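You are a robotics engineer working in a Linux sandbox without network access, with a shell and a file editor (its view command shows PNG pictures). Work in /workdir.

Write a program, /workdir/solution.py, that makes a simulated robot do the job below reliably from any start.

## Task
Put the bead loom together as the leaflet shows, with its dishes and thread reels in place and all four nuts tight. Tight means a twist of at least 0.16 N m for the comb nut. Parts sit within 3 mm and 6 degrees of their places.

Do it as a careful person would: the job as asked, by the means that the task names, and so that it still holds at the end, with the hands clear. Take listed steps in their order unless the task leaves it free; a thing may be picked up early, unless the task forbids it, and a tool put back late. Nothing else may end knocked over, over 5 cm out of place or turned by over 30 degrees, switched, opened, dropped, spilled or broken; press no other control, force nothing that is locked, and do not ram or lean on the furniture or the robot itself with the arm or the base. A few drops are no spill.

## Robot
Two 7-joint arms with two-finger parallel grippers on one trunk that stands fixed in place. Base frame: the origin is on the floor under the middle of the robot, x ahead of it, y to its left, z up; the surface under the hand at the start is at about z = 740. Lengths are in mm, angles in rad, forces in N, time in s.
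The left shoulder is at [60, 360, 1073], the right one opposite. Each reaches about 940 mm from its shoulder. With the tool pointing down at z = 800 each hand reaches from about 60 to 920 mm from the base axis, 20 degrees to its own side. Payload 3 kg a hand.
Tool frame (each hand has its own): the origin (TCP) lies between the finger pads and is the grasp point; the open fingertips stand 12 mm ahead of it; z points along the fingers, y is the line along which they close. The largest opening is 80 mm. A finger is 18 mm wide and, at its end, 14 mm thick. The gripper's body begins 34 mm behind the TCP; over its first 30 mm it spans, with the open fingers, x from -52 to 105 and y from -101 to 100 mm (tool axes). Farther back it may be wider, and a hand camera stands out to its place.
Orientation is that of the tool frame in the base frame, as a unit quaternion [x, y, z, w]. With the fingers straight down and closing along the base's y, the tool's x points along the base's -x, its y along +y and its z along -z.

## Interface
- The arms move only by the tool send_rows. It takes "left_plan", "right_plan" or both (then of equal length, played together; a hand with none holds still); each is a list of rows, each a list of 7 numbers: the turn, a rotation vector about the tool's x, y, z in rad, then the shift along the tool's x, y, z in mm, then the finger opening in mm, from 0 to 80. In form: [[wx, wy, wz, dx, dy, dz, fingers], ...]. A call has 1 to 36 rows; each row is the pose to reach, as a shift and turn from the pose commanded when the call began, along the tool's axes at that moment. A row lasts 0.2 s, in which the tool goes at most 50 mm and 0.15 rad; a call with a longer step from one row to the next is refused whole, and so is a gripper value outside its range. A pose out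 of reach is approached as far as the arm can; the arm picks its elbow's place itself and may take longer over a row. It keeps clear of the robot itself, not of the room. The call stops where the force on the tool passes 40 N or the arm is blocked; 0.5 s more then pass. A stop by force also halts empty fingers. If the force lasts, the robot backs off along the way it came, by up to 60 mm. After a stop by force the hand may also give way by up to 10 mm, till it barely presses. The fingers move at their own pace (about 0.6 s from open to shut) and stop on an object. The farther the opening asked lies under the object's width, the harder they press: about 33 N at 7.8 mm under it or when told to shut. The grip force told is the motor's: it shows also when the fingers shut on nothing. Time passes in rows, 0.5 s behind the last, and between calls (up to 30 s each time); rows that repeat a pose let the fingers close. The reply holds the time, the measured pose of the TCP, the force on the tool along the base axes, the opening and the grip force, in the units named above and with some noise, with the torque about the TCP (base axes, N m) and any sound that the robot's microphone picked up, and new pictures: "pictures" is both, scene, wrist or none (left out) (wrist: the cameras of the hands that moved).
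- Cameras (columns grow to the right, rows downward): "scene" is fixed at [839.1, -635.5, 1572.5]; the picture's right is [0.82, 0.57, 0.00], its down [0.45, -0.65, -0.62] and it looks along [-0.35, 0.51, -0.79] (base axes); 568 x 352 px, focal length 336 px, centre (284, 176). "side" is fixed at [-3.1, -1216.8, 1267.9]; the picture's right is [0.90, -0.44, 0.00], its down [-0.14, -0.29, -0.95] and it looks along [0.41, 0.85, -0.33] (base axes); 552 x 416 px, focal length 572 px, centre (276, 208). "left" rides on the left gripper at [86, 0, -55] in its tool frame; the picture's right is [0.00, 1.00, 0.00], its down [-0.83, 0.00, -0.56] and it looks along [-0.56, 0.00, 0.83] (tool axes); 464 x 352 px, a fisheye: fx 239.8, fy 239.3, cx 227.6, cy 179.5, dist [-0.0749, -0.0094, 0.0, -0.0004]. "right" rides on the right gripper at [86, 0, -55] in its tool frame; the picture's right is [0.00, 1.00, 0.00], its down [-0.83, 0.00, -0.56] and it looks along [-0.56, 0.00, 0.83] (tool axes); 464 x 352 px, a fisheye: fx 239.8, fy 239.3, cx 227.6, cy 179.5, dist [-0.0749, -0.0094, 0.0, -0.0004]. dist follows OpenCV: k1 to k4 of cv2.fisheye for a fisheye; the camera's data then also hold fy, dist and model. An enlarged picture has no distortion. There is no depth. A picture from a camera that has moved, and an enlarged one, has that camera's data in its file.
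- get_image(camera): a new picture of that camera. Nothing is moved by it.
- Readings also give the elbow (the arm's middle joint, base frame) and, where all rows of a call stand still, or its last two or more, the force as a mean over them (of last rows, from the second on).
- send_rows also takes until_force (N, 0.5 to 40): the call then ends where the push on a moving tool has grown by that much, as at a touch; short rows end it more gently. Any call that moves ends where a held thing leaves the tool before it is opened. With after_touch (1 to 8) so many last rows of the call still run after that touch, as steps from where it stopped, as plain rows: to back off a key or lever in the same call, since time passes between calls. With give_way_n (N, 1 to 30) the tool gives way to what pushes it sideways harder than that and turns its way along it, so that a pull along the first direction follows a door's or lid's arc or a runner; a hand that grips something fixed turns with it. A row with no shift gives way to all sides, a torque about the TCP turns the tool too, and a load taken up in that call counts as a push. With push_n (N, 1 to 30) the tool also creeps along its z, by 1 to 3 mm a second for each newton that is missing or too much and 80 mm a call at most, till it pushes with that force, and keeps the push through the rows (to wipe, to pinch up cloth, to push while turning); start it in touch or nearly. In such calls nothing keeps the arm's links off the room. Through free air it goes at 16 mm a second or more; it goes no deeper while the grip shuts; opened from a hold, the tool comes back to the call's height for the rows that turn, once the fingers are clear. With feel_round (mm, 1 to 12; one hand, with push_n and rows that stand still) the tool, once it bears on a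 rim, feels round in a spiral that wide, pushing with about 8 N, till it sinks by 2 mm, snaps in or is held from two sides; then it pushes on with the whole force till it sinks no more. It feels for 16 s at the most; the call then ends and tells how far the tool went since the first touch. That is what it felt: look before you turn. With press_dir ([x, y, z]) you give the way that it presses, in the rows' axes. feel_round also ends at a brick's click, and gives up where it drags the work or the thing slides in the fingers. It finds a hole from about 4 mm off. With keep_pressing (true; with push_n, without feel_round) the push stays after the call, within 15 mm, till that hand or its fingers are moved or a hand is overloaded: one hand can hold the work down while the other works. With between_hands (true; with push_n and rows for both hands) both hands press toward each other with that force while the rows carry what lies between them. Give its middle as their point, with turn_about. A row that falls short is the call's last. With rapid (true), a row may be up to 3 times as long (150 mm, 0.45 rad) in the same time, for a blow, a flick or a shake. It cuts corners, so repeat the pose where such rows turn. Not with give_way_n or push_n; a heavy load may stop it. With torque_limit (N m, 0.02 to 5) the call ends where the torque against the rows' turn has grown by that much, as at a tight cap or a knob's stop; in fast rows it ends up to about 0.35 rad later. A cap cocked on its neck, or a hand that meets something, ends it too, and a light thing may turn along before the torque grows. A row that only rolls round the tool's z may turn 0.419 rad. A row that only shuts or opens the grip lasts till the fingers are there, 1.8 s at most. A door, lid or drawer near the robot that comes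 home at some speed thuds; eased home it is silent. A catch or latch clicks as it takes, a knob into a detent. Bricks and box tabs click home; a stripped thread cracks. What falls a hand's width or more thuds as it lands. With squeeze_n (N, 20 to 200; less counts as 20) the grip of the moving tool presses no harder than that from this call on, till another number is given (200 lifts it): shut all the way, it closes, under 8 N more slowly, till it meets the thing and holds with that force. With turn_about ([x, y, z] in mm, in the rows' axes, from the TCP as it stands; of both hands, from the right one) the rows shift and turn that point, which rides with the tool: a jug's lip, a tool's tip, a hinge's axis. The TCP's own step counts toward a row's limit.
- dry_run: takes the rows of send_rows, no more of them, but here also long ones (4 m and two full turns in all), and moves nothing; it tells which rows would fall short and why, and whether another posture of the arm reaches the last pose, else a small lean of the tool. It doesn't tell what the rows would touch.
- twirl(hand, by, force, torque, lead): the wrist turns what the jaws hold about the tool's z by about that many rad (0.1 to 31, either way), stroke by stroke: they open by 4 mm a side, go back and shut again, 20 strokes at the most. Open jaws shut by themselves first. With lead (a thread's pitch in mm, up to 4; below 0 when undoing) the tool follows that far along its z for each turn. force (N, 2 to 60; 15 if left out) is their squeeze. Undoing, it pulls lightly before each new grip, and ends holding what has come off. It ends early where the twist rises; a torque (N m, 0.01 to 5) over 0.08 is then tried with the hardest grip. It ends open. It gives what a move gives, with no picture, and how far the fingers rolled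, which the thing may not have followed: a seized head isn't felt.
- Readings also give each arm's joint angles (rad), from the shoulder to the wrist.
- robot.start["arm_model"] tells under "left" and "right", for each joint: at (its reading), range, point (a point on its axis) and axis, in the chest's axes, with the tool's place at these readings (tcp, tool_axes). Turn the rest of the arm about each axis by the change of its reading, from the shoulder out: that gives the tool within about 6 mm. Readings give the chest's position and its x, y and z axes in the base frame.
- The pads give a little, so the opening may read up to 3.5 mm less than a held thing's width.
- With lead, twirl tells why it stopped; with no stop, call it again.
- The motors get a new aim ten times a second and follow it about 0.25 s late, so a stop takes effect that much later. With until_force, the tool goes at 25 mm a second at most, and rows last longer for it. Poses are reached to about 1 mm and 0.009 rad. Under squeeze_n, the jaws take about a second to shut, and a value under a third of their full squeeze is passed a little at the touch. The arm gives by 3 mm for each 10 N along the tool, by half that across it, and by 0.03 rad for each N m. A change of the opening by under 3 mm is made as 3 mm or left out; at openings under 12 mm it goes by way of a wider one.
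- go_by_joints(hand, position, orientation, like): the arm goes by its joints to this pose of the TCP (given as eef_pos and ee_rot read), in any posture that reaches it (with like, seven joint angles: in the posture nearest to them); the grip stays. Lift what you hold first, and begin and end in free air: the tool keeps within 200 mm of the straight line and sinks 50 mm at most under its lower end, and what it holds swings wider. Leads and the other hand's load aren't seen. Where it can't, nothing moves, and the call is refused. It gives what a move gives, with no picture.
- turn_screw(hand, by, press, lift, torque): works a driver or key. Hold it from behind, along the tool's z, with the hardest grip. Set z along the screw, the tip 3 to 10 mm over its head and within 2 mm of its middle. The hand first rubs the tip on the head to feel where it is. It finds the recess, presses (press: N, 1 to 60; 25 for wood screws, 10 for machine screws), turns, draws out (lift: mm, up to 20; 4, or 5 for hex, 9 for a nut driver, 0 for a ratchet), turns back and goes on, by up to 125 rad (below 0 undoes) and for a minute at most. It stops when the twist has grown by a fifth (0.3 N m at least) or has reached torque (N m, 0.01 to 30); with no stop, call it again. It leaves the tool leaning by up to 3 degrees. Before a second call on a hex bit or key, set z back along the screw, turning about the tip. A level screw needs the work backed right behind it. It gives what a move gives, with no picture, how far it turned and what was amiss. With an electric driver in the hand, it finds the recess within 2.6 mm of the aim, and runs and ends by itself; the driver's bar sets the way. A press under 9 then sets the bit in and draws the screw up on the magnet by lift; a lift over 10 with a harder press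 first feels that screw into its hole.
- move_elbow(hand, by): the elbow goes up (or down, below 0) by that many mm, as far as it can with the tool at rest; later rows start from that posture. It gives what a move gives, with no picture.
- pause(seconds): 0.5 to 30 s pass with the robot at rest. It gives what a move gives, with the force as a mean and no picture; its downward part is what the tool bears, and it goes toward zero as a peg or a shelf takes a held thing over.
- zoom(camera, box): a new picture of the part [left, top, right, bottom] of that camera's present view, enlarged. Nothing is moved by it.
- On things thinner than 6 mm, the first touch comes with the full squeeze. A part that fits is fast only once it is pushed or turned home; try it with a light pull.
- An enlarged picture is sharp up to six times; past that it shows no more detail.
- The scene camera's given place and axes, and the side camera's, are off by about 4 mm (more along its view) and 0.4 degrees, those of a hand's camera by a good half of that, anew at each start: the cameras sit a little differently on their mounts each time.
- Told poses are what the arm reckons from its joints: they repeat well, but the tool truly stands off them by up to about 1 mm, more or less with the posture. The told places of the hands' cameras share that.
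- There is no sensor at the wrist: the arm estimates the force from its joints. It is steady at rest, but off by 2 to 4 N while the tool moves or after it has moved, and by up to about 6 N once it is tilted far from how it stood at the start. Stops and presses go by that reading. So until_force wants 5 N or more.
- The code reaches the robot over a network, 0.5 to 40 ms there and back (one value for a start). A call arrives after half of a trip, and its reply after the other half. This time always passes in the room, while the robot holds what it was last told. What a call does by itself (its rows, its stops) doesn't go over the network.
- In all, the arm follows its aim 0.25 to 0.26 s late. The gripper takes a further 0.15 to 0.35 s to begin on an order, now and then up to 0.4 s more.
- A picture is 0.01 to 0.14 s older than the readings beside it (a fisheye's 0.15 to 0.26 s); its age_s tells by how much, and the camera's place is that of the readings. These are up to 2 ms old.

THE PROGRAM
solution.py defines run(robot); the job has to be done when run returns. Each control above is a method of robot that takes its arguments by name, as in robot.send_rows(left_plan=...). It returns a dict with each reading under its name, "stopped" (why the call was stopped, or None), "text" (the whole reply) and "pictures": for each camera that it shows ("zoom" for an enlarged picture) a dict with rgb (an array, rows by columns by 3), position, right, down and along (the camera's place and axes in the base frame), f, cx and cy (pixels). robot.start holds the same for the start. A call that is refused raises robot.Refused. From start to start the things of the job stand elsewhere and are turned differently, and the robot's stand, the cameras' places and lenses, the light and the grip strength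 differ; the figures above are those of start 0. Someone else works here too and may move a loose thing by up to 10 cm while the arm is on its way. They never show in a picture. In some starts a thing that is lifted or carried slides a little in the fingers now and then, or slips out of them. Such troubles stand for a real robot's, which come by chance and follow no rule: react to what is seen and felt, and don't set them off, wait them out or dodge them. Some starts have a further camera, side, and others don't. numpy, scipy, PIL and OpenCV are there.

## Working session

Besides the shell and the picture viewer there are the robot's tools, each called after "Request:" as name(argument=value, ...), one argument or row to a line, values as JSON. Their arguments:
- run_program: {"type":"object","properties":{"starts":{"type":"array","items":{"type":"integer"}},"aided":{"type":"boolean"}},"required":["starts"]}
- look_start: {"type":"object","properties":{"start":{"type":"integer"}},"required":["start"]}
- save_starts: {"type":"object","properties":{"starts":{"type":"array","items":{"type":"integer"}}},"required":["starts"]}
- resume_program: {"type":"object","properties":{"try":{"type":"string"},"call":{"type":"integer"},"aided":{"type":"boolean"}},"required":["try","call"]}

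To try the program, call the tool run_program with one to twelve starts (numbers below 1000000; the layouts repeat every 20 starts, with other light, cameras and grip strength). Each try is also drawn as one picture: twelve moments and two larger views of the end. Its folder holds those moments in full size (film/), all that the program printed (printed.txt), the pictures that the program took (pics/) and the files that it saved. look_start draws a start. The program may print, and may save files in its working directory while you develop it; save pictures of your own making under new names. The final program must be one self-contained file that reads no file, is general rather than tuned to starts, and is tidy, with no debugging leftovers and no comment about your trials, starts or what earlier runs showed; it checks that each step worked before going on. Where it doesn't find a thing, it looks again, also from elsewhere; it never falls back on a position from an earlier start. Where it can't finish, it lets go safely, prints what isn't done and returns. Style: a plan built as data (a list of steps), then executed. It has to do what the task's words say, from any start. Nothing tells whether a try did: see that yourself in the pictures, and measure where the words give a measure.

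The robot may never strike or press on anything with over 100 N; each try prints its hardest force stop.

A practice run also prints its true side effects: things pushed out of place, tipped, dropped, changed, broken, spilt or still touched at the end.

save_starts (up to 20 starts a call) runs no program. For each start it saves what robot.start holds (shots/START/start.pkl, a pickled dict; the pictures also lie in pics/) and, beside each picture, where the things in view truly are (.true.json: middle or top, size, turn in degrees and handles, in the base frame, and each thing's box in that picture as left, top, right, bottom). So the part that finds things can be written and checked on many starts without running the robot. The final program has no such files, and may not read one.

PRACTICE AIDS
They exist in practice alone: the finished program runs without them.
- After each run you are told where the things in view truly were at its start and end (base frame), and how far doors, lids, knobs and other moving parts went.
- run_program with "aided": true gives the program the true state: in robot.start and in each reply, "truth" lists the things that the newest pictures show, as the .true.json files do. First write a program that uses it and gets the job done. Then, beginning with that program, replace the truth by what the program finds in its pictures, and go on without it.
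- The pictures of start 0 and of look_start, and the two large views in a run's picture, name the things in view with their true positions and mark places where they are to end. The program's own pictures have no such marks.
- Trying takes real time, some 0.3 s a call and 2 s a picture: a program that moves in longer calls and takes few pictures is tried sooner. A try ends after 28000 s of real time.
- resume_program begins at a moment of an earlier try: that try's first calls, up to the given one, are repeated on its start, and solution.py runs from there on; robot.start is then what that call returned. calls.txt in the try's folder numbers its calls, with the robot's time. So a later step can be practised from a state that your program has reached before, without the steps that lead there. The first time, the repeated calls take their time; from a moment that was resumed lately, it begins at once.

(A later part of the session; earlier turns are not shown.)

View /workdir/runs/012_start0/film.png

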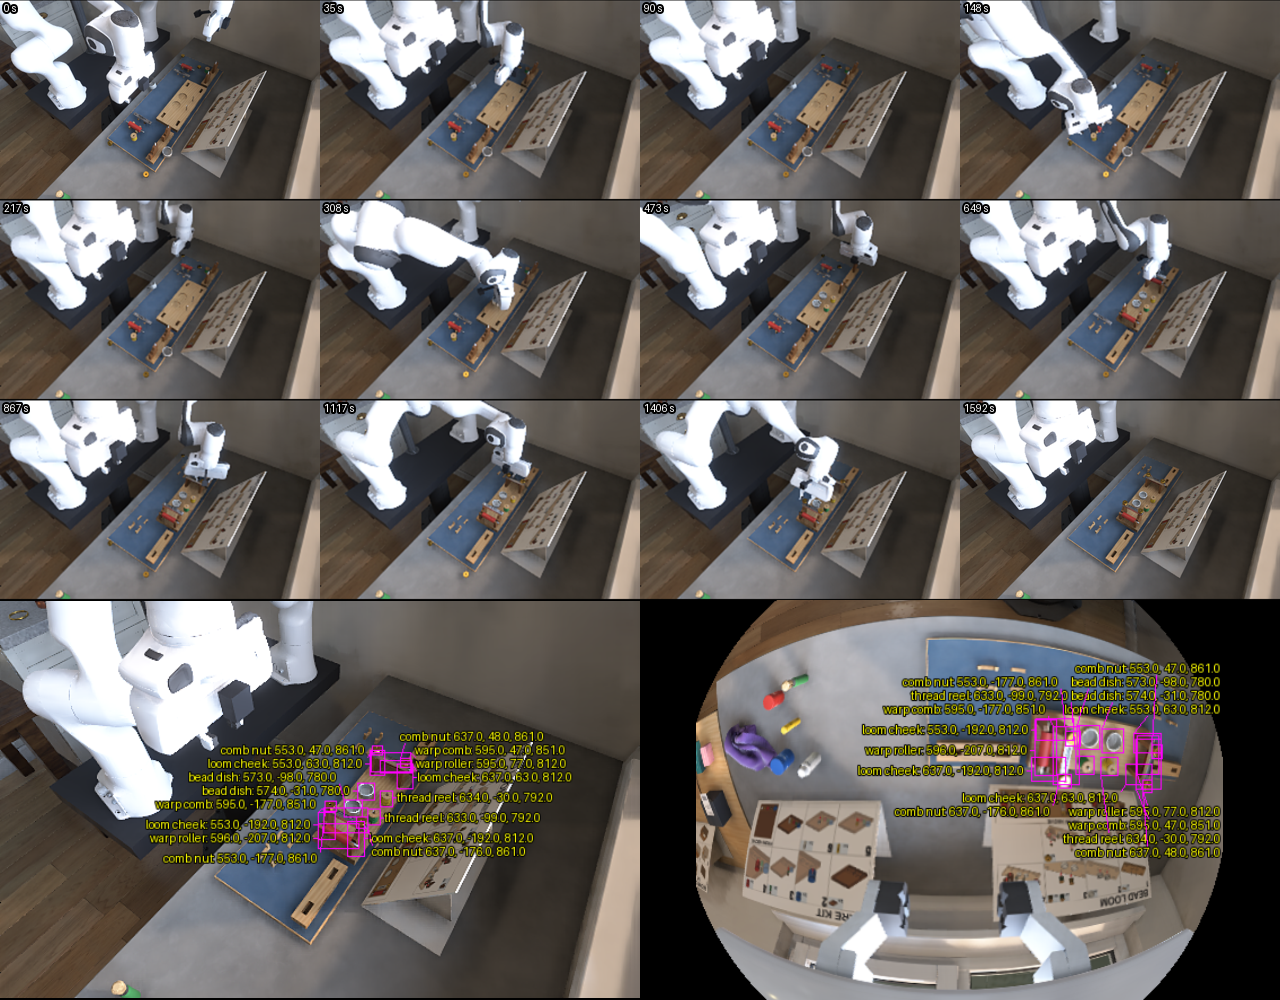

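```bash
cd /workdir; wc -l dev/src/*; cat dev/src/10_head.py dev/src/40_arm.py
```

```text
   72 dev/src/10_head.py
  171 dev/src/20_shapes.py
   74 dev/src/25_kinds.py
  216 dev/src/30_vision.py
   84 dev/src/35_find.py
  189 dev/src/40_arm.py
  164 dev/src/50_room.py
  149 dev/src/60_survey.py
  132 dev/src/70_choose.py
  180 dev/src/75_handle.py
  200 dev/src/80_plan.py
 1631 total
"""Put the bead loom together as its leaflet shows.

The job is the list PLAN.  For each step the part is found with a hand camera,
taken, measured again in the fingers, set into its seat under a force limit and
then checked by sight.  Lengths are mm, angles rad; poses are 4 x 4 matrices.
"""
import itertools
from collections import Counter
from dataclasses import dataclass
from functools import cached_property, partial
from typing import Callable

import cv2
import numpy as np
from scipy.spatial import ConvexHull
from scipy.spatial.transform import Rotation

# ------------------------------------------------------------------ geometry

X, Y, Z = np.eye(3)
DOWN = np.diag([-1.0, 1.0, -1.0])  # tool pointing down, its camera towards the robot
rad = np.radians
norm = np.linalg.norm


def turn(vector):
    return cv2.Rodrigues(np.asarray(vector, float))[0]


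def turn_vector(matrix):
    return Rotation.from_matrix(matrix[:3, :3]).as_rotvec()


def unit(vector):
    return vector / (norm(vector, axis=-1, keepdims=True) + 1e-12)


def swing(a, b):
    """The shortest turn that takes direction a to direction b."""
    axis = np.cross(a, b)
    if norm(axis) < 1e-9:
        return np.eye(3) if a @ b > 0 else turn(np.pi * unit(np.cross(a, [0.6, 0.8, 0.01])))
    return turn(unit(axis) * np.arctan2(norm(axis), a @ b))


def angle(a, b):
    return np.arccos(np.clip(a @ b, -1, 1))


def pose(place=(0, 0, 0), axes=np.eye(3)):
    result = np.eye(4)
    result[:3, :3], result[:3, 3] = axes, place
    return result


def invert(frame):
    return pose(-frame[:3, 3] @ frame[:3, :3], frame[:3, :3].T)


def apply(frame, points):
    return np.asarray(points, float) @ frame[:3, :3].T + frame[:3, 3]


def shifted(frame, by):
    return pose(frame[:3, 3] + by, frame[:3, :3])


def nudged(frame, change):
    """The frame shifted by change[:3] and turned by change[3:], in its parent's axes."""
    return pose(frame[:3, 3] + change[:3], turn(change[3:]) @ frame[:3, :3])


# ---------------------------------------------------------------------- arms

class Setback(Exception):
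    """A step went wrong in a way that another attempt may mend."""


@dataclass
class Load:
    """A part in the fingers: its pose in the tool frame, the opening it was gripped at and where it came from."""

    kind: Kind
    frame: np.ndarray
    width: float
    origin: np.ndarray
    jams: int = 0


class Arm:
    """One arm: its readings, its moves, its camera and a model of its joints."""

    def __init__(self, robot, name):
        self.robot, self.name, self.side = robot, name, 1 if name == "left" else -1
        model = robot.start["arm_model"][name]
        chest = pose(robot.start["chest position"], np.array(robot.start["chest axes"]).T)
        self.pivots, self.axes = apply(chest, model["point"]), unit(np.array(model["axis"]) @ chest[:3, :3].T)
        self.rest_tool = chest @ pose(model["tcp"], Rotation.from_matrix(np.array(model["tool_axes"]).T).as_matrix())
        self.rest_joints, self.limits = np.array(model["at"]), np.array(model["range"])
        self.lens = robot.start["pictures"][name]
        self.mount = CAMERA
        self.read(robot.start)
        self.aim, self.grip = self.tool, 80.0  # what was last commanded
        self.load = None  # what the fingers hold
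        self.parked = False

    def read(self, reply):
        name = self.name
        self.tool = pose(reply[name + "_eef_pos"], Rotation.from_quat(reply[name + "_ee_rot"]).as_matrix())
        self.joints, self.force = np.array(reply[name + "_joint angles"]), np.array(reply[name + "_force"])
        self.opening = reply[name + "_gripper_width"]
        return reply

    # ---- kinematics

    def forward(self, joints):
        """The tool's pose, the joints' pivots and their axes."""
        moved, pivots, axes = np.eye(4), [], []
        for pivot, axis, change in zip(self.pivots, self.axes, joints - self.rest_joints):
            pivots.append(apply(moved, pivot))
            axes.append(moved[:3, :3] @ axis)
            spin = turn(axis * change)
            moved = moved @ pose(pivot - spin @ pivot, spin)
        return moved @ self.rest_tool, np.array(pivots), np.array(axes)

    def follow(self, joints, goal):
        """The joints nearest to `joints` that reach `goal` with room to spare, or None."""
        for _ in range(8):
            tool, pivots, axes = self.forward(joints)
            error = np.r_[(goal[:3, 3] - tool[:3, 3]) / 400, turn_vector(goal[:3, :3] @ tool[:3, :3].T)]
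            if norm(error) < 0.004:
                spare = np.minimum(joints - self.limits[:, 0], self.limits[:, 1] - joints)
                return joints if spare.min() > 0.1 and joints[3] > 0.62 else None
            slopes = np.vstack([np.cross(axes, tool[:3, 3] - pivots).T / 400, axes.T])
            joints = joints + slopes.T @ np.linalg.solve(slopes @ slopes.T + 1e-3 * np.eye(6), error)
        return None

    def strain(self, tools):
        """A cost for each of many tool poses that grows towards the ends of the arm's reach and the wrist's turn."""
        away = tools[..., :3, 3] - 207 * tools[..., :3, 2] - self.pivots[0]
        twist = np.arctan2(-tools[..., 0, 1], tools[..., 1, 1]) - np.arctan2(away[..., 1], away[..., 0])
        twist = np.arccos(np.cos(twist + self.side * np.pi / 4)) / 2.7
        stretch = np.abs(norm(away, axis=-1) - 550) / 240
        return np.where((stretch < 1) & (twist < 1), 0.5 * stretch ** 4 + 0.4 * twist ** 4 + 0.05 * twist, np.inf)

    def link_skin(self, joints):
        """Points on the underside of the wrist and the forearm."""
        tool, pivots, _ = self.forward(joints)
        middles = [apply(tool, -207 * Z), *np.linspace(pivots[5], pivots[3], 6)]
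        return np.vstack([middle + np.vstack([drum(66, (-45,)), -75 * Z]) for middle in middles])

    def heading(self, frame):
        """The tool's lean (a turn vector) and its turn about the vertical, within the wrist's range."""
        lean = swing(-Z, frame[:3, 2])
        flat = lean.T @ frame[:3, :3] @ DOWN
        away = frame[:3, 3] - self.pivots[0]
        middle = np.arctan2(away[1], away[0]) - self.side * np.pi / 4
        return turn_vector(lean), middle + (np.arctan2(flat[1, 0], flat[0, 0]) - middle + np.pi) % (2 * np.pi) - np.pi

    def line(self, start, goal, step, turn_step=0.13):
        """Poses on the straight way from start to goal; the wrist turns the way its stops allow."""
        (lean0, yaw0), (lean1, yaw1) = self.heading(start), self.heading(goal)
        if norm(turn_vector(invert(start) @ goal)) < 0.2:
            yaw1 = yaw0 + (yaw1 - yaw0 + np.pi) % (2 * np.pi) - np.pi
        way = goal[:3, 3] - start[:3, 3]
        count = max(1, int(np.ceil(max(norm(way) / step, (norm(lean1 - lean0) + abs(yaw1 - yaw0)) / turn_step))))
        return [pose(start[:3, 3] + way * t, turn(lean0 + (lean1 - lean0) * t) @ turn(Z * (yaw0 + (yaw1 - yaw0) * t)) @ DOWN)
                for t in np.arange(1, count + 1) / count]

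    # ---- moves

    def plan(self, frames, grips):
        """Rows for these poses; their turn vectors run on smoothly past half a turn."""
        rows, last = [], np.zeros(3)
        for frame, grip in zip(frames, grips):
            step = invert(self.aim) @ frame
            short = turn_vector(step)
            last = min(short, short - 2 * np.pi * unit(short), key=lambda vector: norm(vector - last))
            rows.append([*map(float, last), *map(float, step[:3, 3]), float(grip)])
        return {self.name + "_plan": rows}

    def reaches(self, corners):
        """Whether the robot itself finds the way through these poses in reach."""
        frames = [f for a, b in zip([self.aim] + corners, corners) for f in self.line(a, b, 400, 0.8)]
        return "fall short" not in self.robot.dry_run(**self.plan(frames, [self.grip] * len(frames)))["text"]

    def send(self, frames, grips=None, **options):
        """Play poses as rows.  Returns why the arm stopped early, or None."""
        grips = grips or [self.grip] * len(frames)
        for first in range(0, len(frames), 36):
            some = frames[first:first + 36]
            reply = self.read(self.robot.send_rows(**self.plan(some, grips[first:]), **options))
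            self.grip = grips[first + len(some) - 1]
            astray = norm(self.tool[:3, 3] - some[-1][:3, 3]) > 2.5 or norm(turn_vector(invert(self.tool) @ some[-1])) > 0.02
            self.aim = self.tool if reply["stopped"] or astray else some[-1]
            if reply["stopped"]:
                return reply["stopped"]
        return None

    def tour(self, corners, opening=None):
        """Go up, across and down through free air; the fingers take their opening on the way across."""
        frames, grips = [], []
        for leg, (a, b) in enumerate(zip([self.aim] + corners, corners)):
            if leg == 1 and opening is not None:
                self.grip = float(opening)
            if leg == 1 or not np.allclose(a, b):
                rows = self.line(a, b, 45 if leg == 1 else 30) + [b]
                frames, grips = frames + rows, grips + [self.grip] * len(rows)
        self.arrive(self.send(frames + frames[-1:], grips + grips[-1:]), corners[-1])

    def move(self, goal, step=20):
        """A short straight move through free air."""
        self.arrive(self.send(self.line(self.aim, goal, step) + [goal]), goal)

    def arrive(self, stopped, goal):
        if stopped or norm(self.tool[:3, 3] - goal[:3, 3]) > 10:
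            raise Setback(f"the {self.name} arm did not get where it should: {stopped}")

    def trim(self, goal):
        """Work off the error that the joints' friction leaves."""
        for _ in range(4):
            error = np.r_[goal[:3, 3] - self.tool[:3, 3], turn_vector(goal[:3, :3] @ self.tool[:3, :3].T)]
            if norm(error[:2]) < 0.35 and abs(error[2]) < 0.7 and norm(error[3:]) < 0.006:
                break
            self.move(nudged(self.aim, 0.7 * error))

    def feel(self, goal, force, step=1.5):
        """Go slowly towards the goal.  Returns whether something pushed back on the way."""
        return self.send(self.line(self.aim, goal, step) + [goal], until_force=force) is not None

    def set_grip(self, opening):
        self.grip = float(np.clip(opening, 0, 80))
        self.send([self.aim])

    def wait(self, seconds):
        self.read(self.robot.pause(seconds=seconds))

    def holds(self):
        """Whether the fingers are still shut on their load."""
        return self.load is not None and self.opening > self.load.width - 5

    # ---- camera

    def hand(self):
        """The palm and the fingers as (shape, pose) pairs."""
        return [(PALM, self.tool)] + [(FINGER, self.tool @ frame) for frame in finger_frames(self.opening)]

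    def look(self, points):
        """An enlarged picture that takes in these points."""
        self.wait(0.5)
        whole = View(self.lens, self.tool @ self.mount)
        pixels = whole.project(points)
        low = np.clip(pixels.min(0), 0, whole.size - 40).astype(int)
        high = np.clip(pixels.max(0), low + 40, whole.size).astype(int)
        picture = self.robot.zoom(camera=self.name, box=[*map(int, low), *map(int, high)])["pictures"]["zoom"]
        self.tool = pose(self.tool[:3, 3], camera_pose(picture)[:3, :3] @ CAMERA[:3, :3].T)
        held = [(self.load.kind.shape, self.tool @ self.load.frame)] if self.load else []
        view = View(picture, self.tool @ self.mount, self.hand() + held)
        view.tool, view.opening = self.tool, self.opening
        return view
```

```bash
cd /workdir; cat dev/src/50_room.py; cat dev/x_log.py
```

```text
# ---------------------------------------------------------------------- room

class Relief:
    """The height of all that stands on the table, for telling what a hand would meet."""

    CELL, ORIGIN, SIZE = 2.0, np.array([-300, -1000]), np.array([850, 1000])

    def __init__(self, things):
        self.height, self.widened = np.full(self.SIZE, TABLE_Z, np.float32), {}
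        for shape, frame in things:
            for solid, faces in zip(shape.solids, shape.faces):
                cells = self.cells(apply(frame, solid))
                window = tuple(slice(low, high + 1) for low, high in zip(cells.min(0), cells.max(0)))
                places = np.moveaxis(np.mgrid[window], 0, -1) * self.CELL + self.ORIGIN
                normals = faces[:, :3] @ frame[:3, :3].T
                level = np.abs(normals[:, 2]) < 0.05
                room = normals @ frame[:3, 3] - faces[:, 3] - places @ normals[:, :2].T
                room[..., level] += 0.7 - normals[level, 2] * apply(frame, solid)[:, 2].mean()
                bounds = room[..., ~level] / normals[~level, 2]
                top, bottom = bounds[..., normals[~level, 2] > 0].min(-1), bounds[..., normals[~level, 2] < 0].max(-1)
                within = (room[..., level] > 0).all(-1) & (top > bottom)
                self.height[window] = np.maximum(self.height[window], np.where(within, top, 0))

    def cells(self, points):
        return np.clip(((points[..., :2] - self.ORIGIN) / self.CELL).round().astype(int), 0, self.SIZE - 1)

    def under(self, points, margin=0):
        """The greatest height within `margin`, sideways, of each point; for a margin below zero, the least."""
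        if margin not in self.widened:
            disc = cv2.getStructuringElement(cv2.MORPH_ELLIPSE, (2 * int(abs(margin) / self.CELL) + 1,) * 2)
            self.widened[margin] = (cv2.dilate if margin > 0 else cv2.erode)(self.height, disc)
        cells = self.cells(points)
        return self.widened[margin][cells[..., 0], cells[..., 1]]

    def gap(self, frames, points, margin):
        """For each frame, how far the points that it carries stay above things."""
        placed = points @ frames[:, :3, :3].transpose(0, 2, 1) + frames[:, None, :3, 3]
        return (placed[..., 2] - self.under(placed, margin)).min(1)

    def spare(self, tools, opening, margin, load=None):
        """For each tool pose, the height that the hand and its load have to spare; below zero they do not fit."""
        points = [apply(frame, FINGER.skin) for frame in finger_frames(opening)]
        if load:
            points.append(apply(load.frame, load.kind.shape.skin))
        return np.minimum(self.gap(tools, np.vstack(points), margin) - 1, self.gap(tools, HAND_SKIN, margin + 2) - 3)

    def hides(self, points, eyes, margin=0):
        """Which points have something between them and the eyes (one eye, or one for each point)."""
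        rays = eyes - points
        rays = rays / np.maximum(rays[..., 2:], 1)
        hidden = np.zeros(rays.shape[:-1], bool)
        for height in np.r_[2:40:4, 40:130:8]:
            samples = points + height * rays
            hidden |= samples[..., 2] < self.under(samples, margin)
        return hidden


class Room:
    """What is known of the workplace: the arms, the tray, the leaflet and the parts that are not in a hand."""

    def __init__(self, robot):
        self.robot, self.arms = robot, [Arm(robot, name) for name in ("left", "right")]
        self.table = self.tray = self.leaflet = None
        self.parts = []
        self.failed = []  # tool poses at which something went wrong

    def bounds(self):
        return [(SURROUNDINGS, self.table)] + [(BACKDROP, self.table)] * (self.leaflet is None)

    def fixtures(self):
        return [(TRAY, self.tray)] + [(LEAFLET, self.leaflet)] * (self.leaflet is not None)

    def things(self, without=None, near=None):
        """(shape, pose) pairs of what stands on the table, or of what stands near a place."""
        things = self.fixtures() + [(part.kind.shape, part.frame) for part in self.parts if part is not without]
        return [(shape, frame) for shape, frame in things if near is None or norm(frame[:3, 3] - near) < shape.radius + 110]

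    def relief(self, without=None):
        return Relief(self.bounds() + self.things(without))

    def move_tray(self, frame):
        """Take this as the tray's pose; what stands on it goes along."""
        for part in self.parts:
            local = invert(self.tray) @ part.frame
            if TRAY_X[0] < local[0, 3] < TRAY_X[1] and TRAY_Y[0] < local[1, 3] < TRAY_Y[1]:
                part.frame = frame @ local
        self.tray = frame

    def arms_for(self, place):
        """The arms, the better placed one first."""
        return sorted(self.arms, key=lambda arm: arm.strain(pose(place, DOWN)) + norm(arm.pivots[0] - place) / 1000)


# -------------------------------------------------------------------- travel

def raised(frame, level):
    return shifted(frame, Z * max(0, level - frame[2, 3]))


def route(arm, relief, start, joints, goal, opening, load):
    """The lowest safe way up, across and down: its corners and the joints at its end, or None."""
    for level in np.arange(min(start[2, 3], goal[2, 3]), TABLE_Z + 500, 12):
        corners = [start, raised(start, level), raised(goal, level), goal]
        across = np.array(corners[1:2] + arm.line(*corners[1:3], 14, 0.12))
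        if relief.spare(across, opening, 10, load).min() > 8:
            break
    else:
        return None
    for frame in (f for a, b in zip(corners, corners[1:]) for f in arm.line(a, b, 60, 0.25)):
        joints = arm.follow(joints, frame)
        if joints is None or relief.gap(np.eye(4)[None], arm.link_skin(joints), 14)[0] < 0:
            return None
    return corners[1:], joints


def travel(room, arm, goal, relief, opening=None):
    """Take the hand to `goal`, clear of everything.  Returns False, with nothing moved, if there is no way."""
    opening = arm.opening if opening is None else opening
    for other in room.arms:
        if other is not arm and not other.parked:
            park(room, other)
    way = route(arm, relief, arm.aim, arm.joints, goal, opening, arm.load)
    if not way or not arm.reaches(way[0]):
        return False
    arm.parked = False
    arm.tour(way[0], None if arm.load else opening)
    return True


def park(room, arm):
    arm.parked = True
    home = pose((500, 380 * arm.side, TABLE_Z + 480), DOWN)
    way = route(arm, room.relief(), arm.aim, arm.joints, home, arm.opening, arm.load)
    arm.tour(way[0] if way else [raised(arm.aim, home[2, 3]), home])


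def vantage(point, yaw, slant, distance):
    """The upright tool pose whose camera sees `point` from this far, `slant` off the vertical."""
    axes = turn(Z * yaw)
    eye = point + distance * axes @ [-np.sin(slant), 0, np.cos(slant)]
    return pose(eye - axes @ DOWN @ CAMERA[:3, 3], axes @ DOWN)


def around(place, reach):
    """Points that span a flattened ball round the place."""
    return place + reach * np.vstack([ring(1, 0, corners=8), [0.6 * Z, -0.6 * Z]])


def go_and_look(room, arm, points, yaw, slant, distance, opening=80):
    """A picture of the points from the free and open viewpoint that is nearest to the one asked for."""
    relief, middle = room.relief(), (points.min(0) + points.max(0)) / 2
    options = grid(span(np.pi, np.pi / 6)[1:], [0, 0.25, 0.5], [0, 30, 70, 120, 190])
    tools = np.array([vantage(middle, yaw + a, slant + (0.2 - slant) * b, distance + c) for a, b, c in options])
    opening = arm.opening if arm.load else opening
    eyes = (tools @ CAMERA)[:, None, :3, 3]
    lifted = np.c_[points[:, :2], np.maximum(points[:, 2], relief.under(points))]
    cost = np.abs(options) @ [0.3, 2 * slant, 0.012] + 4 * relief.hides(lifted, eyes).mean(1)
    cost[(relief.spare(tools, opening, 10, arm.load) < 8) | np.isinf(arm.strain(tools))] = np.inf
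    for i in np.argsort(cost)[:min(25, np.isfinite(cost).sum())]:
        if travel(room, arm, tools[i], relief, opening):
            return arm.look(points)
    raise Setback(f"the {arm.name} camera finds no viewpoint")


import pickle, time, traceback, builtins
_G=globals(); _D=dict(views=[],events=[]); _S=dict(clock=0,truth=[],log=None,t0=time.time(),calls=0)
np.set_printoptions(precision=2,suppress=True,linewidth=200)
def print(*a):
    _S['log'].write(f"{_S['clock']:7.1f} #{_S['calls']} v{len(_D['views'])-1} "+' '.join(map(str,a))+'\n'); _S['log'].flush()
class _Robot:
    def __init__(s,r): s.r=r; s.start=r.start; s.Refused=r.Refused
    def __getattr__(s,n):
        def f(**k):
            _S['calls']+=1; rep=getattr(s.r,n)(**k)
            _S['clock']=rep.get('clock',_S['clock']); _S['last']=rep
            if rep.get('truth'): _S['truth']=rep['truth']
            if n in('send_rows','twirl'):
                extra={x:rep[x] for x in rep if not x.startswith(('left','right','chest','stop')) and x not in('text','pictures','truth','clock')}
                if (rep.get('stopped') and ('until_force' not in k or 'touch' not in rep['stopped'])) or extra: print('   ',n,{x:k[x] for x in k if not x.endswith('plan')},(rep.get('stopped') or '')[:200],extra)
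            return rep
        return f
def _name(shape): return next(n for n in('DISH','REEL','NUT','ROLLER','COMB','CHEEK','TRAY','LEAFLET') if _G[n] is shape)
def _event(tag,n,*pieces): _D['events'].append((tag,list(range(len(_D['views'])-n,len(_D['views']))),[(_name(s),f) for s,f in pieces]))
def _err(kind,frame):
    T=[t for t in _S['truth'] if t['name'].split()[-1]==kind.name.split()[-1]]
    if not T: return ''
    c=apply(frame,{'CHEEK':(0,-2.5,36),'COMB':(0,0,2.75)}.get(_name(kind.shape),(0,0,0)))
    t=min(T,key=lambda t:norm(c-t['centre'])); return f"TRUE-err {c-t['centre']} tilt {t['tilt']}"
def _diff(a,b,axes=np.eye(3)): return f"{(b[:3,3]-a[:3,3])@axes} {np.degrees(turn_vector(b[:3,:3]@a[:3,:3].T))@axes}"
def _wrap(name):
    def deco(f):
        old=_G[name]; _G[name]=lambda *a,**k: f(old,*a,**k)
    return deco
_look=Arm.look
def _look2(self,points):
    v=_look(self,points)
    _D['views'].append(dict(png=cv2.imencode('.jpg',v.rgb,[1,96])[1],camera=v.camera,tool=v.tool,opening=v.opening,f=v.focal,cx=v.centre[0]+.5,cy=v.centre[1]+.5,arm=self.name)); return v
Arm.look=_look2
_fits=[]
@_wrap('refine')
def _(old,*a,**k):
    f=old(*a,**k); _fits.append(f); del _fits[:-30]; return f
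@_wrap('calibrate')
def _(old,room,arm):
    old(room,arm); print('calibrated',arm.name,_diff(CAMERA,arm.mount),room.tray[:3,3]); _event('cal',5,(TRAY,room.tray))
@_wrap('find_leaflet')
def _(old,room,views):
    f=old(room,views); print('leaflet',None if f is None else _diff(room.table,f)); return f
@_wrap('identify')
def _(old,kinds,views,others,spot,floors):
    k,f=old(kinds,views,others,spot,floors); print('  identify',spot,k and k.name,f'{f.share:.2f}',f.frame[:3,3],f'tilt {np.degrees(angle(f.frame[:3,2],Z)):.0f}',_err(k,f.frame) if k else '')
    _event(f'id {f.share:.2f}',len(views),*([(k.shape,f.frame)] if k else [])); return k,f
@_wrap('take')
def _(old,room,g):
    t=g.part.frame@g.twin@g.grip; print('  take',g.part.kind.name,g.arm.name,f'cost {g.cost:.2f} lean {np.degrees(np.arccos(-t[2,2])):.0f} yaw {np.degrees(g.arm.heading(t)[1]):.0f}',g.part.frame[:3,3])
    old(room,g); print('  held',g.arm.opening,g.arm.load.frame[:3,3])
@_wrap('refit')
def _(old,room,part,views):
    a=part.frame
    try: old(room,part,views)
    finally: f=_fits[-2]; print('  refit',_diff(a,f.frame),f'{f.share:.2f} {_fits[-1].share:.2f}',_err(part.kind,f.frame)); _event('refit',len(views),(part.kind.shape,f.frame))
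@_wrap('measure_load')
def _(old,arm):
    a=arm.load.frame; del _fits[:]; r=old(arm); k=arm.load.kind; b=best(_fits[1:]); T=invert(arm.tool)
    print('  inhand',_diff(a,arm.load.frame),f'kept {_fits[0].share:.2f}/{_fits[0].evidence:.1f} slid {b.share:.2f}/{b.evidence:.1f}',_diff(a,T@b.frame),_err(k,arm.tool@arm.load.frame)); _event('hand',1,(k.shape,arm.tool@arm.load.frame)); _D['views'][-1]['before']=arm.tool@a; _D['views'][-1]['truth']=_S['truth']; return r
@_wrap('measure_tray')
def _(old,room,arm,seat):
    a=room.tray
    try: old(room,arm,seat)
    finally:
        p=pose(seat[:3,3]); print('  tray',_diff(a@p,room.tray@p),f'z {room.tray[2,3]:.1f} share {_fits[-1].share:.2f}'); _event('tray',1,(TRAY,room.tray),*[(q.kind.shape,q.frame) for q in room.parts if q.seated])
@_wrap('slide_in')
def _(old,arm,goal,entry):
    c=_S['calls']; r=old(arm,goal,entry); print('  slide',r,arm.tool[:3,3]-goal[:3,3],'F',arm.force,'calls',_S['calls']-c); return r
@_wrap('confirm')
def _(old,room,arm,part,seat):
    try: old(room,arm,part,seat)
    finally: print('  confirm',_diff(room.tray@seat,part.frame),f'{_fits[-1].share:.2f}',_err(part.kind,room.tray@seat)); _event('confirm',1,(part.kind.shape,part.frame))
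@_wrap('set_down')
def _(old,room,arm):
    p=old(room,arm); print('  set down',p.frame[:3,3],f'tilt {np.degrees(angle(p.frame[:3,2],Z)):.0f}'); return p
_trouble=[]
@_wrap('carry_out')
def _(old,room,step):
    print('==',step.title,f"real {time.time()-_S['t0']:.0f} cpu {time.process_time():.0f}"); _S['room']=room; return old(room,step)
@_wrap('recover')
def _(old,room,setback):
    _trouble.append(f"{_S['clock']:.0f}:{str(setback)[:40]}"); return old(room,setback)
@_wrap('run')
def _(old,robot):
    _S['log']=open('log.txt','w')
    try: old(_Robot(robot))
    except Exception: print(traceback.format_exc())
    pickle.dump(_D,open('out.pkl','wb'))
    builtins.print(len(_trouble),'setbacks;',open('log.txt').read().strip().split('\n')[-1][:110])
```

```bash
cd /workdir; cat dev/src/20_shapes.py dev/src/25_kinds.py
```

```text
# -------------------------------------------------------------------- shapes

def box(xs, ys, zs):
    return np.array(list(itertools.product(xs, ys, zs)), float)


def ring(radius, z, at=(0, 0), corners=36):
    a = np.linspace(0, 2 * np.pi, corners + 1)
    return np.c_[at[0] + radius * np.cos(a), at[1] + radius * np.sin(a), np.full(corners + 1, z)]


def drum(radius, zs, at=(0, 0)):
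    return np.vstack([ring(radius, z, at, 12)[1:] for z in zs])


def frame_line(xs, ys, z):
    return np.array([(xs[i], ys[j], z) for i, j in ((0, 0), (1, 0), (1, 1), (0, 1), (0, 0))], float)


def prism_lines(outline, depth):
    """All edges of the closed polygon `outline` drawn out by the vector `depth`."""
    outline = np.array(outline, float)
    return [outline, outline + depth] + [np.array([p, p + depth]) for p in outline[1:]]


def along_line(line, spacing):
    """Evenly spaced points of a polyline, and its direction at each."""
    steps = np.diff(line, axis=0)
    ends = np.cumsum(norm(steps, axis=1))
    count = max(1, round(ends[-1] / spacing))
    at = (np.arange(count) + 0.5) * ends[-1] / count
    i = np.searchsorted(ends, at)
    return line[i + 1] - unit(steps[i]) * (ends[i] - at)[:, None], unit(steps[i])


class Shape:
    """A rigid thing: convex solids for its bulk, lines and barrels for the edges a camera sees.

    A barrel is an upright cylinder (radius, (z0, z1), (x, y)), whose outline depends on the eye.
    """

    def __init__(self, solids, lines=(), barrels=(), spacing=2.5, mesh=6):
        self.solids, self.mesh = [np.asarray(s, float) for s in solids], mesh
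        self.corners = np.vstack(self.solids)
        self.radius = norm(self.corners, axis=1).max()
        faces = [np.unique(ConvexHull(s).equations.round(6), axis=0) for s in self.solids]
        self.faces = np.array([np.resize(f, (max(map(len, faces)), 4)) for f in faces])
        samples = [along_line(np.asarray(line, float), spacing) for line in lines]
        self.points = np.vstack([s[0] for s in samples] + [np.empty((0, 3))])
        self.tangents = np.vstack([s[1] for s in samples] + [np.empty((0, 3))])
        self.rungs = np.array([(*at, z, radius) for radius, (z0, z1), at in barrels
                               for z in np.arange(z0 + spacing / 2, z1, spacing)]).reshape(-1, 4)

    def contains(self, points, margin):
        """Which points (in the shape's frame) lie inside it or within `margin` of it."""
        return ((self.faces[:, :, :3] @ points.T + self.faces[:, :, 3:]).max(1) < margin).any(0)

    def hides(self, points, eye, margin=-0.25):
        """Which points (in the shape's frame) have the shape between them and the eye."""
        near = points @ self.faces[:, :, :3].reshape(-1, 3).T + self.faces[:, :, 3].ravel() - margin
        near = near.reshape(len(points), *self.faces.shape[:2])
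        drop = near - (self.faces[:, :, :3] @ eye + self.faces[:, :, 3] - margin)
        cut = near / np.where(np.abs(drop) < 1e-9, 1e-9, drop)
        enter = np.where(drop > -1e-9, cut, 0).max(2)
        leave = np.where(drop > -1e-9, 1, cut).min(2)
        return (np.maximum(enter, 0) < np.minimum(leave, 1)).any(1)

    def outline(self, eye):
        """Points and directions of the edges that face the eye, all in the shape's frame."""
        away = (eye - self.rungs[:, :3]) * [1, 1, 0]
        k = np.minimum(self.rungs[:, 3:] / (norm(away, axis=1, keepdims=True) + 1e-9), 1)
        front, side = unit(away) * k, np.cross(Z, unit(away)) * np.sqrt(1 - k * k)
        limbs = [self.rungs[:, :3] + self.rungs[:, 3:] * (front + s * side) for s in (1, -1)]
        points = np.vstack([self.points, *limbs])
        tangents = np.vstack([self.tangents, np.tile(Z, (2 * len(self.rungs), 1))])
        seen = ~self.hides(points, eye) & (np.abs((unit(eye - points) * tangents).sum(1)) < 0.96)
        return points[seen], tangents[seen]

    @cached_property
    def skin(self):
        """Points spread over the surface, about `mesh` apart."""
        cloud = []
        for solid in self.solids:
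            for a, b, c in solid[ConvexHull(solid).simplices]:
                n = int(max(norm(a - b), norm(b - c), norm(c - a)) / self.mesh * 1.5) + 1
                i, j = (k.ravel() / n for k in np.mgrid[:n + 1, :n + 1])
                cloud.append((a + np.outer(i, b - a) + np.outer(j, c - a))[i + j < 1.001])
        cloud = np.vstack(cloud)
        keep = np.unique((cloud / self.mesh).round(), axis=0, return_index=True)[1]
        return np.vstack([self.corners, cloud[keep]])


def turned(drums, rings, spacing=2.5):
    """A part turned on a lathe, from its drums (radius, (z0, z1)) and its rings (radius, z)."""
    return Shape([drum(*d) for d in drums], [ring(*r) for r in rings],
                 [(*d, (0, 0)) for d in drums], spacing)


SIDES = (-1, 1)

# The turned parts and the comb have their origin at their middle.
DISH = turned([(22, (-11, 11))], [(22, 11.05), (19, 11.05), (22, -10)], 3.5)
REEL = turned([(13.8, (-16.2, -13.1)), (13.1, (-13.1, 13.1)), (13.8, (13.1, 16.2))],
              [(r, z * up) for r, z in ((13.8, 16.2), (13.8, 13.1), (4.15, 16.2)) for up in SIDES])
NUT = turned([(11.9, (-3, 7)), (7.5, (-7, -3))], [(11.4, 7), (11.5, -3), (7.5, -7), (3.1, 7), (3.1, -7)], 2)
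ROLLER = turned([(12, (-35, 35)), (4, (-55, -35)), (4, (35, 55))],
                [(11.7, 35), (11.7, -35), (3.7, 55), (3.7, -55)], 3)
COMB = Shape([box((-54, 54), (-8, 8), (-6, 6)), box((-22, 22), (-3, 3), (6, 11.5))],
             prism_lines(frame_line((-54, 54), (-8, 8), -6), 12 * Z)
             + [ring(3.25, 6 * up, (42 * s, 0)) for s in SIDES for up in SIDES], spacing=3)

# The cheek's origin is the middle of its tenon's root; y runs from the slot towards the stud.
STUD_Y, STUD_TOP, SLOT_Y, SLOT_FLOOR, CHEEK_TOP, TENON = 13, 88, -17, 32, 66, 16
CHEEK_PROFILE = [(-30, 0), (-30, 48), (-23, 48), (-21.4, 46), (-21.4, 32), (-12.6, 32), (-12.6, 46), (-11, 48),
                 (-6, 48), (1, 66), (25, 66), (25, 0), (15, 0), (15, -16), (-15, -16), (-15, 0), (-30, 0)]
CHEEK = Shape([box((-6, 6), (-30, 25), (0, 32)), box((-6, 6), (-30, -21.4), (30, 48)),
               box((-6, 6), (-12.6, 25), (30, 48)), box((-6, 6), (-15, 15), (-TENON, 2)),
               np.vstack([box((-6, 6), (-6, 25), (47, 48)), box((-6, 6), (1, 25), (CHEEK_TOP,))]),
               drum(2.5, (CHEEK_TOP, STUD_TOP), (0, STUD_Y))],
              prism_lines([(-6, y, z) for y, z in CHEEK_PROFILE], 12 * X) + [ring(1.7, STUD_TOP, (0, STUD_Y))],
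              [(2.5, (CHEEK_TOP, STUD_TOP - 1), (0, STUD_Y))], 3)

# The tray's frame lies on the table under the middle of the board, x away from the robot, y to its left.
TABLE_Z, TABLE_FRONT = 740, -245
MAT, RACK_TOP, BOARD_TOP, RECESS_FLOOR, PIN_TOP = 12, 32, 36, 28, 76
TRAY_X, TRAY_Y = (-200, 80), (-370, 370)
MORTISE_X, MORTISE_Y, RECESS_X, PIN_X, PIN_Y = 42, 125, -22, 38, 34
RACK_X, RACK_YS, CRADLE_X, ROLLER_Y, COMB_Y = 35, (215, 315), -120, 255, 195
TRAY = Shape(
    [box(TRAY_X, TRAY_Y, (0, MAT)), box((-62, 62), (-160, 160), (MAT, BOARD_TOP))]
    + [solid * [1, s, 1] for s in SIDES for solid in
       [box((15, 55), (181, 349), (MAT, RACK_TOP)), drum(2.5, (BOARD_TOP, PIN_TOP), (PIN_X, PIN_Y))]
       + [box((x - 4, x + 4), ys, (MAT, top)) for x in (-140, -100)
          for ys, top in (((182, 208), 19), ((236, 274), 20), ((236, 242.5), 32), ((267.5, 274), 32))]],
    [frame_line((-62, 62), (-160, 160), BOARD_TOP)]
    + [ring(22.8, BOARD_TOP, (RECESS_X, PIN_Y * s)) for s in SIDES]
    + [frame_line((-6.4, 6.4), (-15.4, 15.4), BOARD_TOP) + [MORTISE_X * t, MORTISE_Y * s, 0]
       for s in SIDES for t in SIDES],
    [(2.5, (BOARD_TOP + 2, PIN_TOP - 2), (PIN_X, PIN_Y * s)) for s in SIDES], spacing=4)

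# The leaflet, an A3 sheet on a stand; its frame lies under the middle of its lower edge.
SHEET, BORDER = (apply(pose(2 * Z, turn(-Y * rad(60))), frame_line(xs, (-y, y), 0))
                 for xs, y in (((0, 297), 210), ((7.5, 270), 200.7)))
LEAFLET = Shape([np.vstack([SHEET, box((0, 195), (-210, 210), (0,))])], [SHEET, BORDER], spacing=10)

# Room that the arms keep out of: the wall on the left, the table's clutter on the right and,
# until the leaflet is measured, all that lies behind the tray.
SURROUNDINGS = Shape([box((-400, 700), (600, 750), (0, 1500)), box((-250, 700), (-850, -570), (0, 220)),
                      box((160, 700), (-850, -485), (0, 270))])
BACKDROP = Shape([np.vstack([box((90, 700), (-600, 600), (0,)), box((235, 700), (-600, 600), (262,))])])

# The hand in its tool frame.  FINGER is the one on the +y side, with its pad at y = 0.
PAD_HALF, PAD_FROM, PAD_TO = 8.75, -5.5, 12
FINGER = Shape([box((-PAD_HALF, PAD_HALF), (0, 14.5), (PAD_FROM, PAD_TO)),
                np.vstack([box((-9.5, 9.5), (8, 15), (PAD_FROM,)), box((-10.5, 10.5), (12, 26.5), (-24, -34))])],
               [[(x * PAD_HALF, y0, z0), (x * PAD_HALF, y1, z1)] for x in SIDES for y0, z0, y1, z1 in
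                ((2.5, PAD_FROM, 7, PAD_FROM), (3, 9.75, 13, 9.75), (9.45, -4, 9.45, 8), (14.33, -4, 14.33, 8))],
               spacing=1.2, mesh=5)
PALM = Shape([np.vstack([box((-19, 19), (-96, 96), (-34,)), box((-21, 21), (-103, 103), (-42,)),
                         box((-32, 32), (-103, 103), (-103,))]),
              box((-53, -30), (-22, 22), (-82, -39)), drum(48, (-190, -100)), box((-35, 35), (-104, 104), (-142, -103))], mesh=11)
LENS = Shape([box((78, 112), (-15, 15), (-82, -43)),
              np.vstack([box((30,), (-6, 6), (-97, -84)), box((86,), (-6, 6), (-77, -64))])], mesh=12)
HAND_SKIN = np.vstack([PALM.skin, LENS.skin])
CAMERA = pose((86, 0, -55), turn(-0.5974 * Y) @ turn(Z * np.pi / 2))


def finger_frames(opening):
    return [pose(Y * s * opening / 2, np.diag([s, s, 1.0])) for s in SIDES]


# ------------------------------------------------------------- kinds of part

def grid(*ranges):
    return np.stack(np.meshgrid(*ranges, indexing="ij"), -1).reshape(-1, len(ranges)).astype(float)


def span(reach, step):
    return np.arange(-round(reach / step), round(reach / step) + 1) * step


def leanings(up_to, step=rad(15)):
    """Turns that tip the z axis over, towards every side, by up to this angle."""
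    return [turn(Z * a) @ turn(Y * tilt) for tilt in np.arange(0, up_to + 0.01, step)
            for a in np.linspace(0, 2 * np.pi, max(1, round(2 * np.pi * np.sin(tilt) / step)), endpoint=False)]


SPINS = np.array([pose(axes=turn(Z * a)) for a in rad(np.arange(0, 360, 15))])
EITHER_END = np.vstack([SPINS, SPINS @ pose(axes=turn(X * np.pi))])
EVERY_FACE = [turn(Z * a) @ swing(up, Z) for up in (X, -X, Y, -Y, Z, -Z) for a in rad(np.arange(0, 360, 6))]


class Grips:
    """The ways to hold a part across one of its widths: tool poses in the part's frame, and their costs.

    The fingers close through one of `points`, which then lies one of `depths` ahead of the TCP.
    The first point and the first depth are the best.
    """

    def __init__(self, shape, width, points, depths, yaws=(0,), cost=0.0):
        self.width, frames, costs = width, [], []
        for (i, point), (j, depth) in itertools.product(enumerate(points), enumerate(depths)):
            for yaw, pitch, aside in grid(yaws, span(np.pi, rad(7.5))[1:], (0, -4, 4)):
                axes = turn(Z * yaw) @ turn(Y * pitch) @ DOWN
                tool = pose(point - axes @ [aside, 0, depth], axes)
                if not any(body.contains(apply(invert(tool), shape.skin), 3).any() for body in (PALM, LENS)):
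                    frames.append(tool)
                    costs.append(cost + 0.1 * (i + j) + 0.06 * abs(aside))
        self.frames, self.costs = np.array(frames), np.array(costs)


@dataclass(eq=False)
class Kind:
    name: str
    shape: Shape
    twins: np.ndarray  # turns that leave the part looking the same
    attitudes: list  # the ways it may be found lying
    rests: list  # its axes that point up when it lies still; the seat's come first
    grips: list
    entry: float  # how far it slides into its seat
    tint: str = None

    @property
    def round(self):
        return len(self.twins) >= len(SPINS)


@dataclass(eq=False)
class Part:
    kind: Kind
    frame: np.ndarray
    seated: bool = False


BEAD_DISH = Kind("bead dish", DISH, SPINS, leanings(np.pi), [Z, X, -X, -Z], [Grips(DISH, 44, [6 * Z], (7, 4))], 8)
YELLOW_REEL, GREEN_REEL = (Kind(tint + " reel", REEL, EITHER_END, leanings(np.pi / 2), [Z, -Z, X, -X],
                                [Grips(REEL, 26, [4 * Z, 0 * Z], (2, 7))], 40, tint) for tint in ("yellow", "green"))
LOOM_CHEEK = Kind("loom cheek", CHEEK, SPINS[:1], EVERY_FACE, [Z, X, -X, Y, -Y],
                  [Grips(CHEEK, 12, [(0, 11, 56), (0, 0, 24)], (4, 8), (-np.pi / 2, np.pi / 2)),
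                   Grips(CHEEK, 55, [(0, -2.5, 24), (0, -2.5, 38)], (8,), (0, np.pi), 0.5)], TENON)
WARP_ROLLER = Kind("warp roller", ROLLER, EITHER_END, leanings(np.pi / 2, rad(6)), [X, -X, Z, -Z],
                   [Grips(ROLLER, 24, [0 * Z], (3, 7))], 16)
WARP_COMB = Kind("warp comb", COMB, SPINS[::12], EVERY_FACE, [Z, Y, -Y, -Z], [Grips(COMB, 16, [0 * Z], (7,))], 22)
COMB_NUT = Kind("comb nut", NUT, SPINS, leanings(np.pi), [Z, X, -X, -Z], [Grips(NUT, 23.5, [2 * Z], (6.5, 9))], 5)
```

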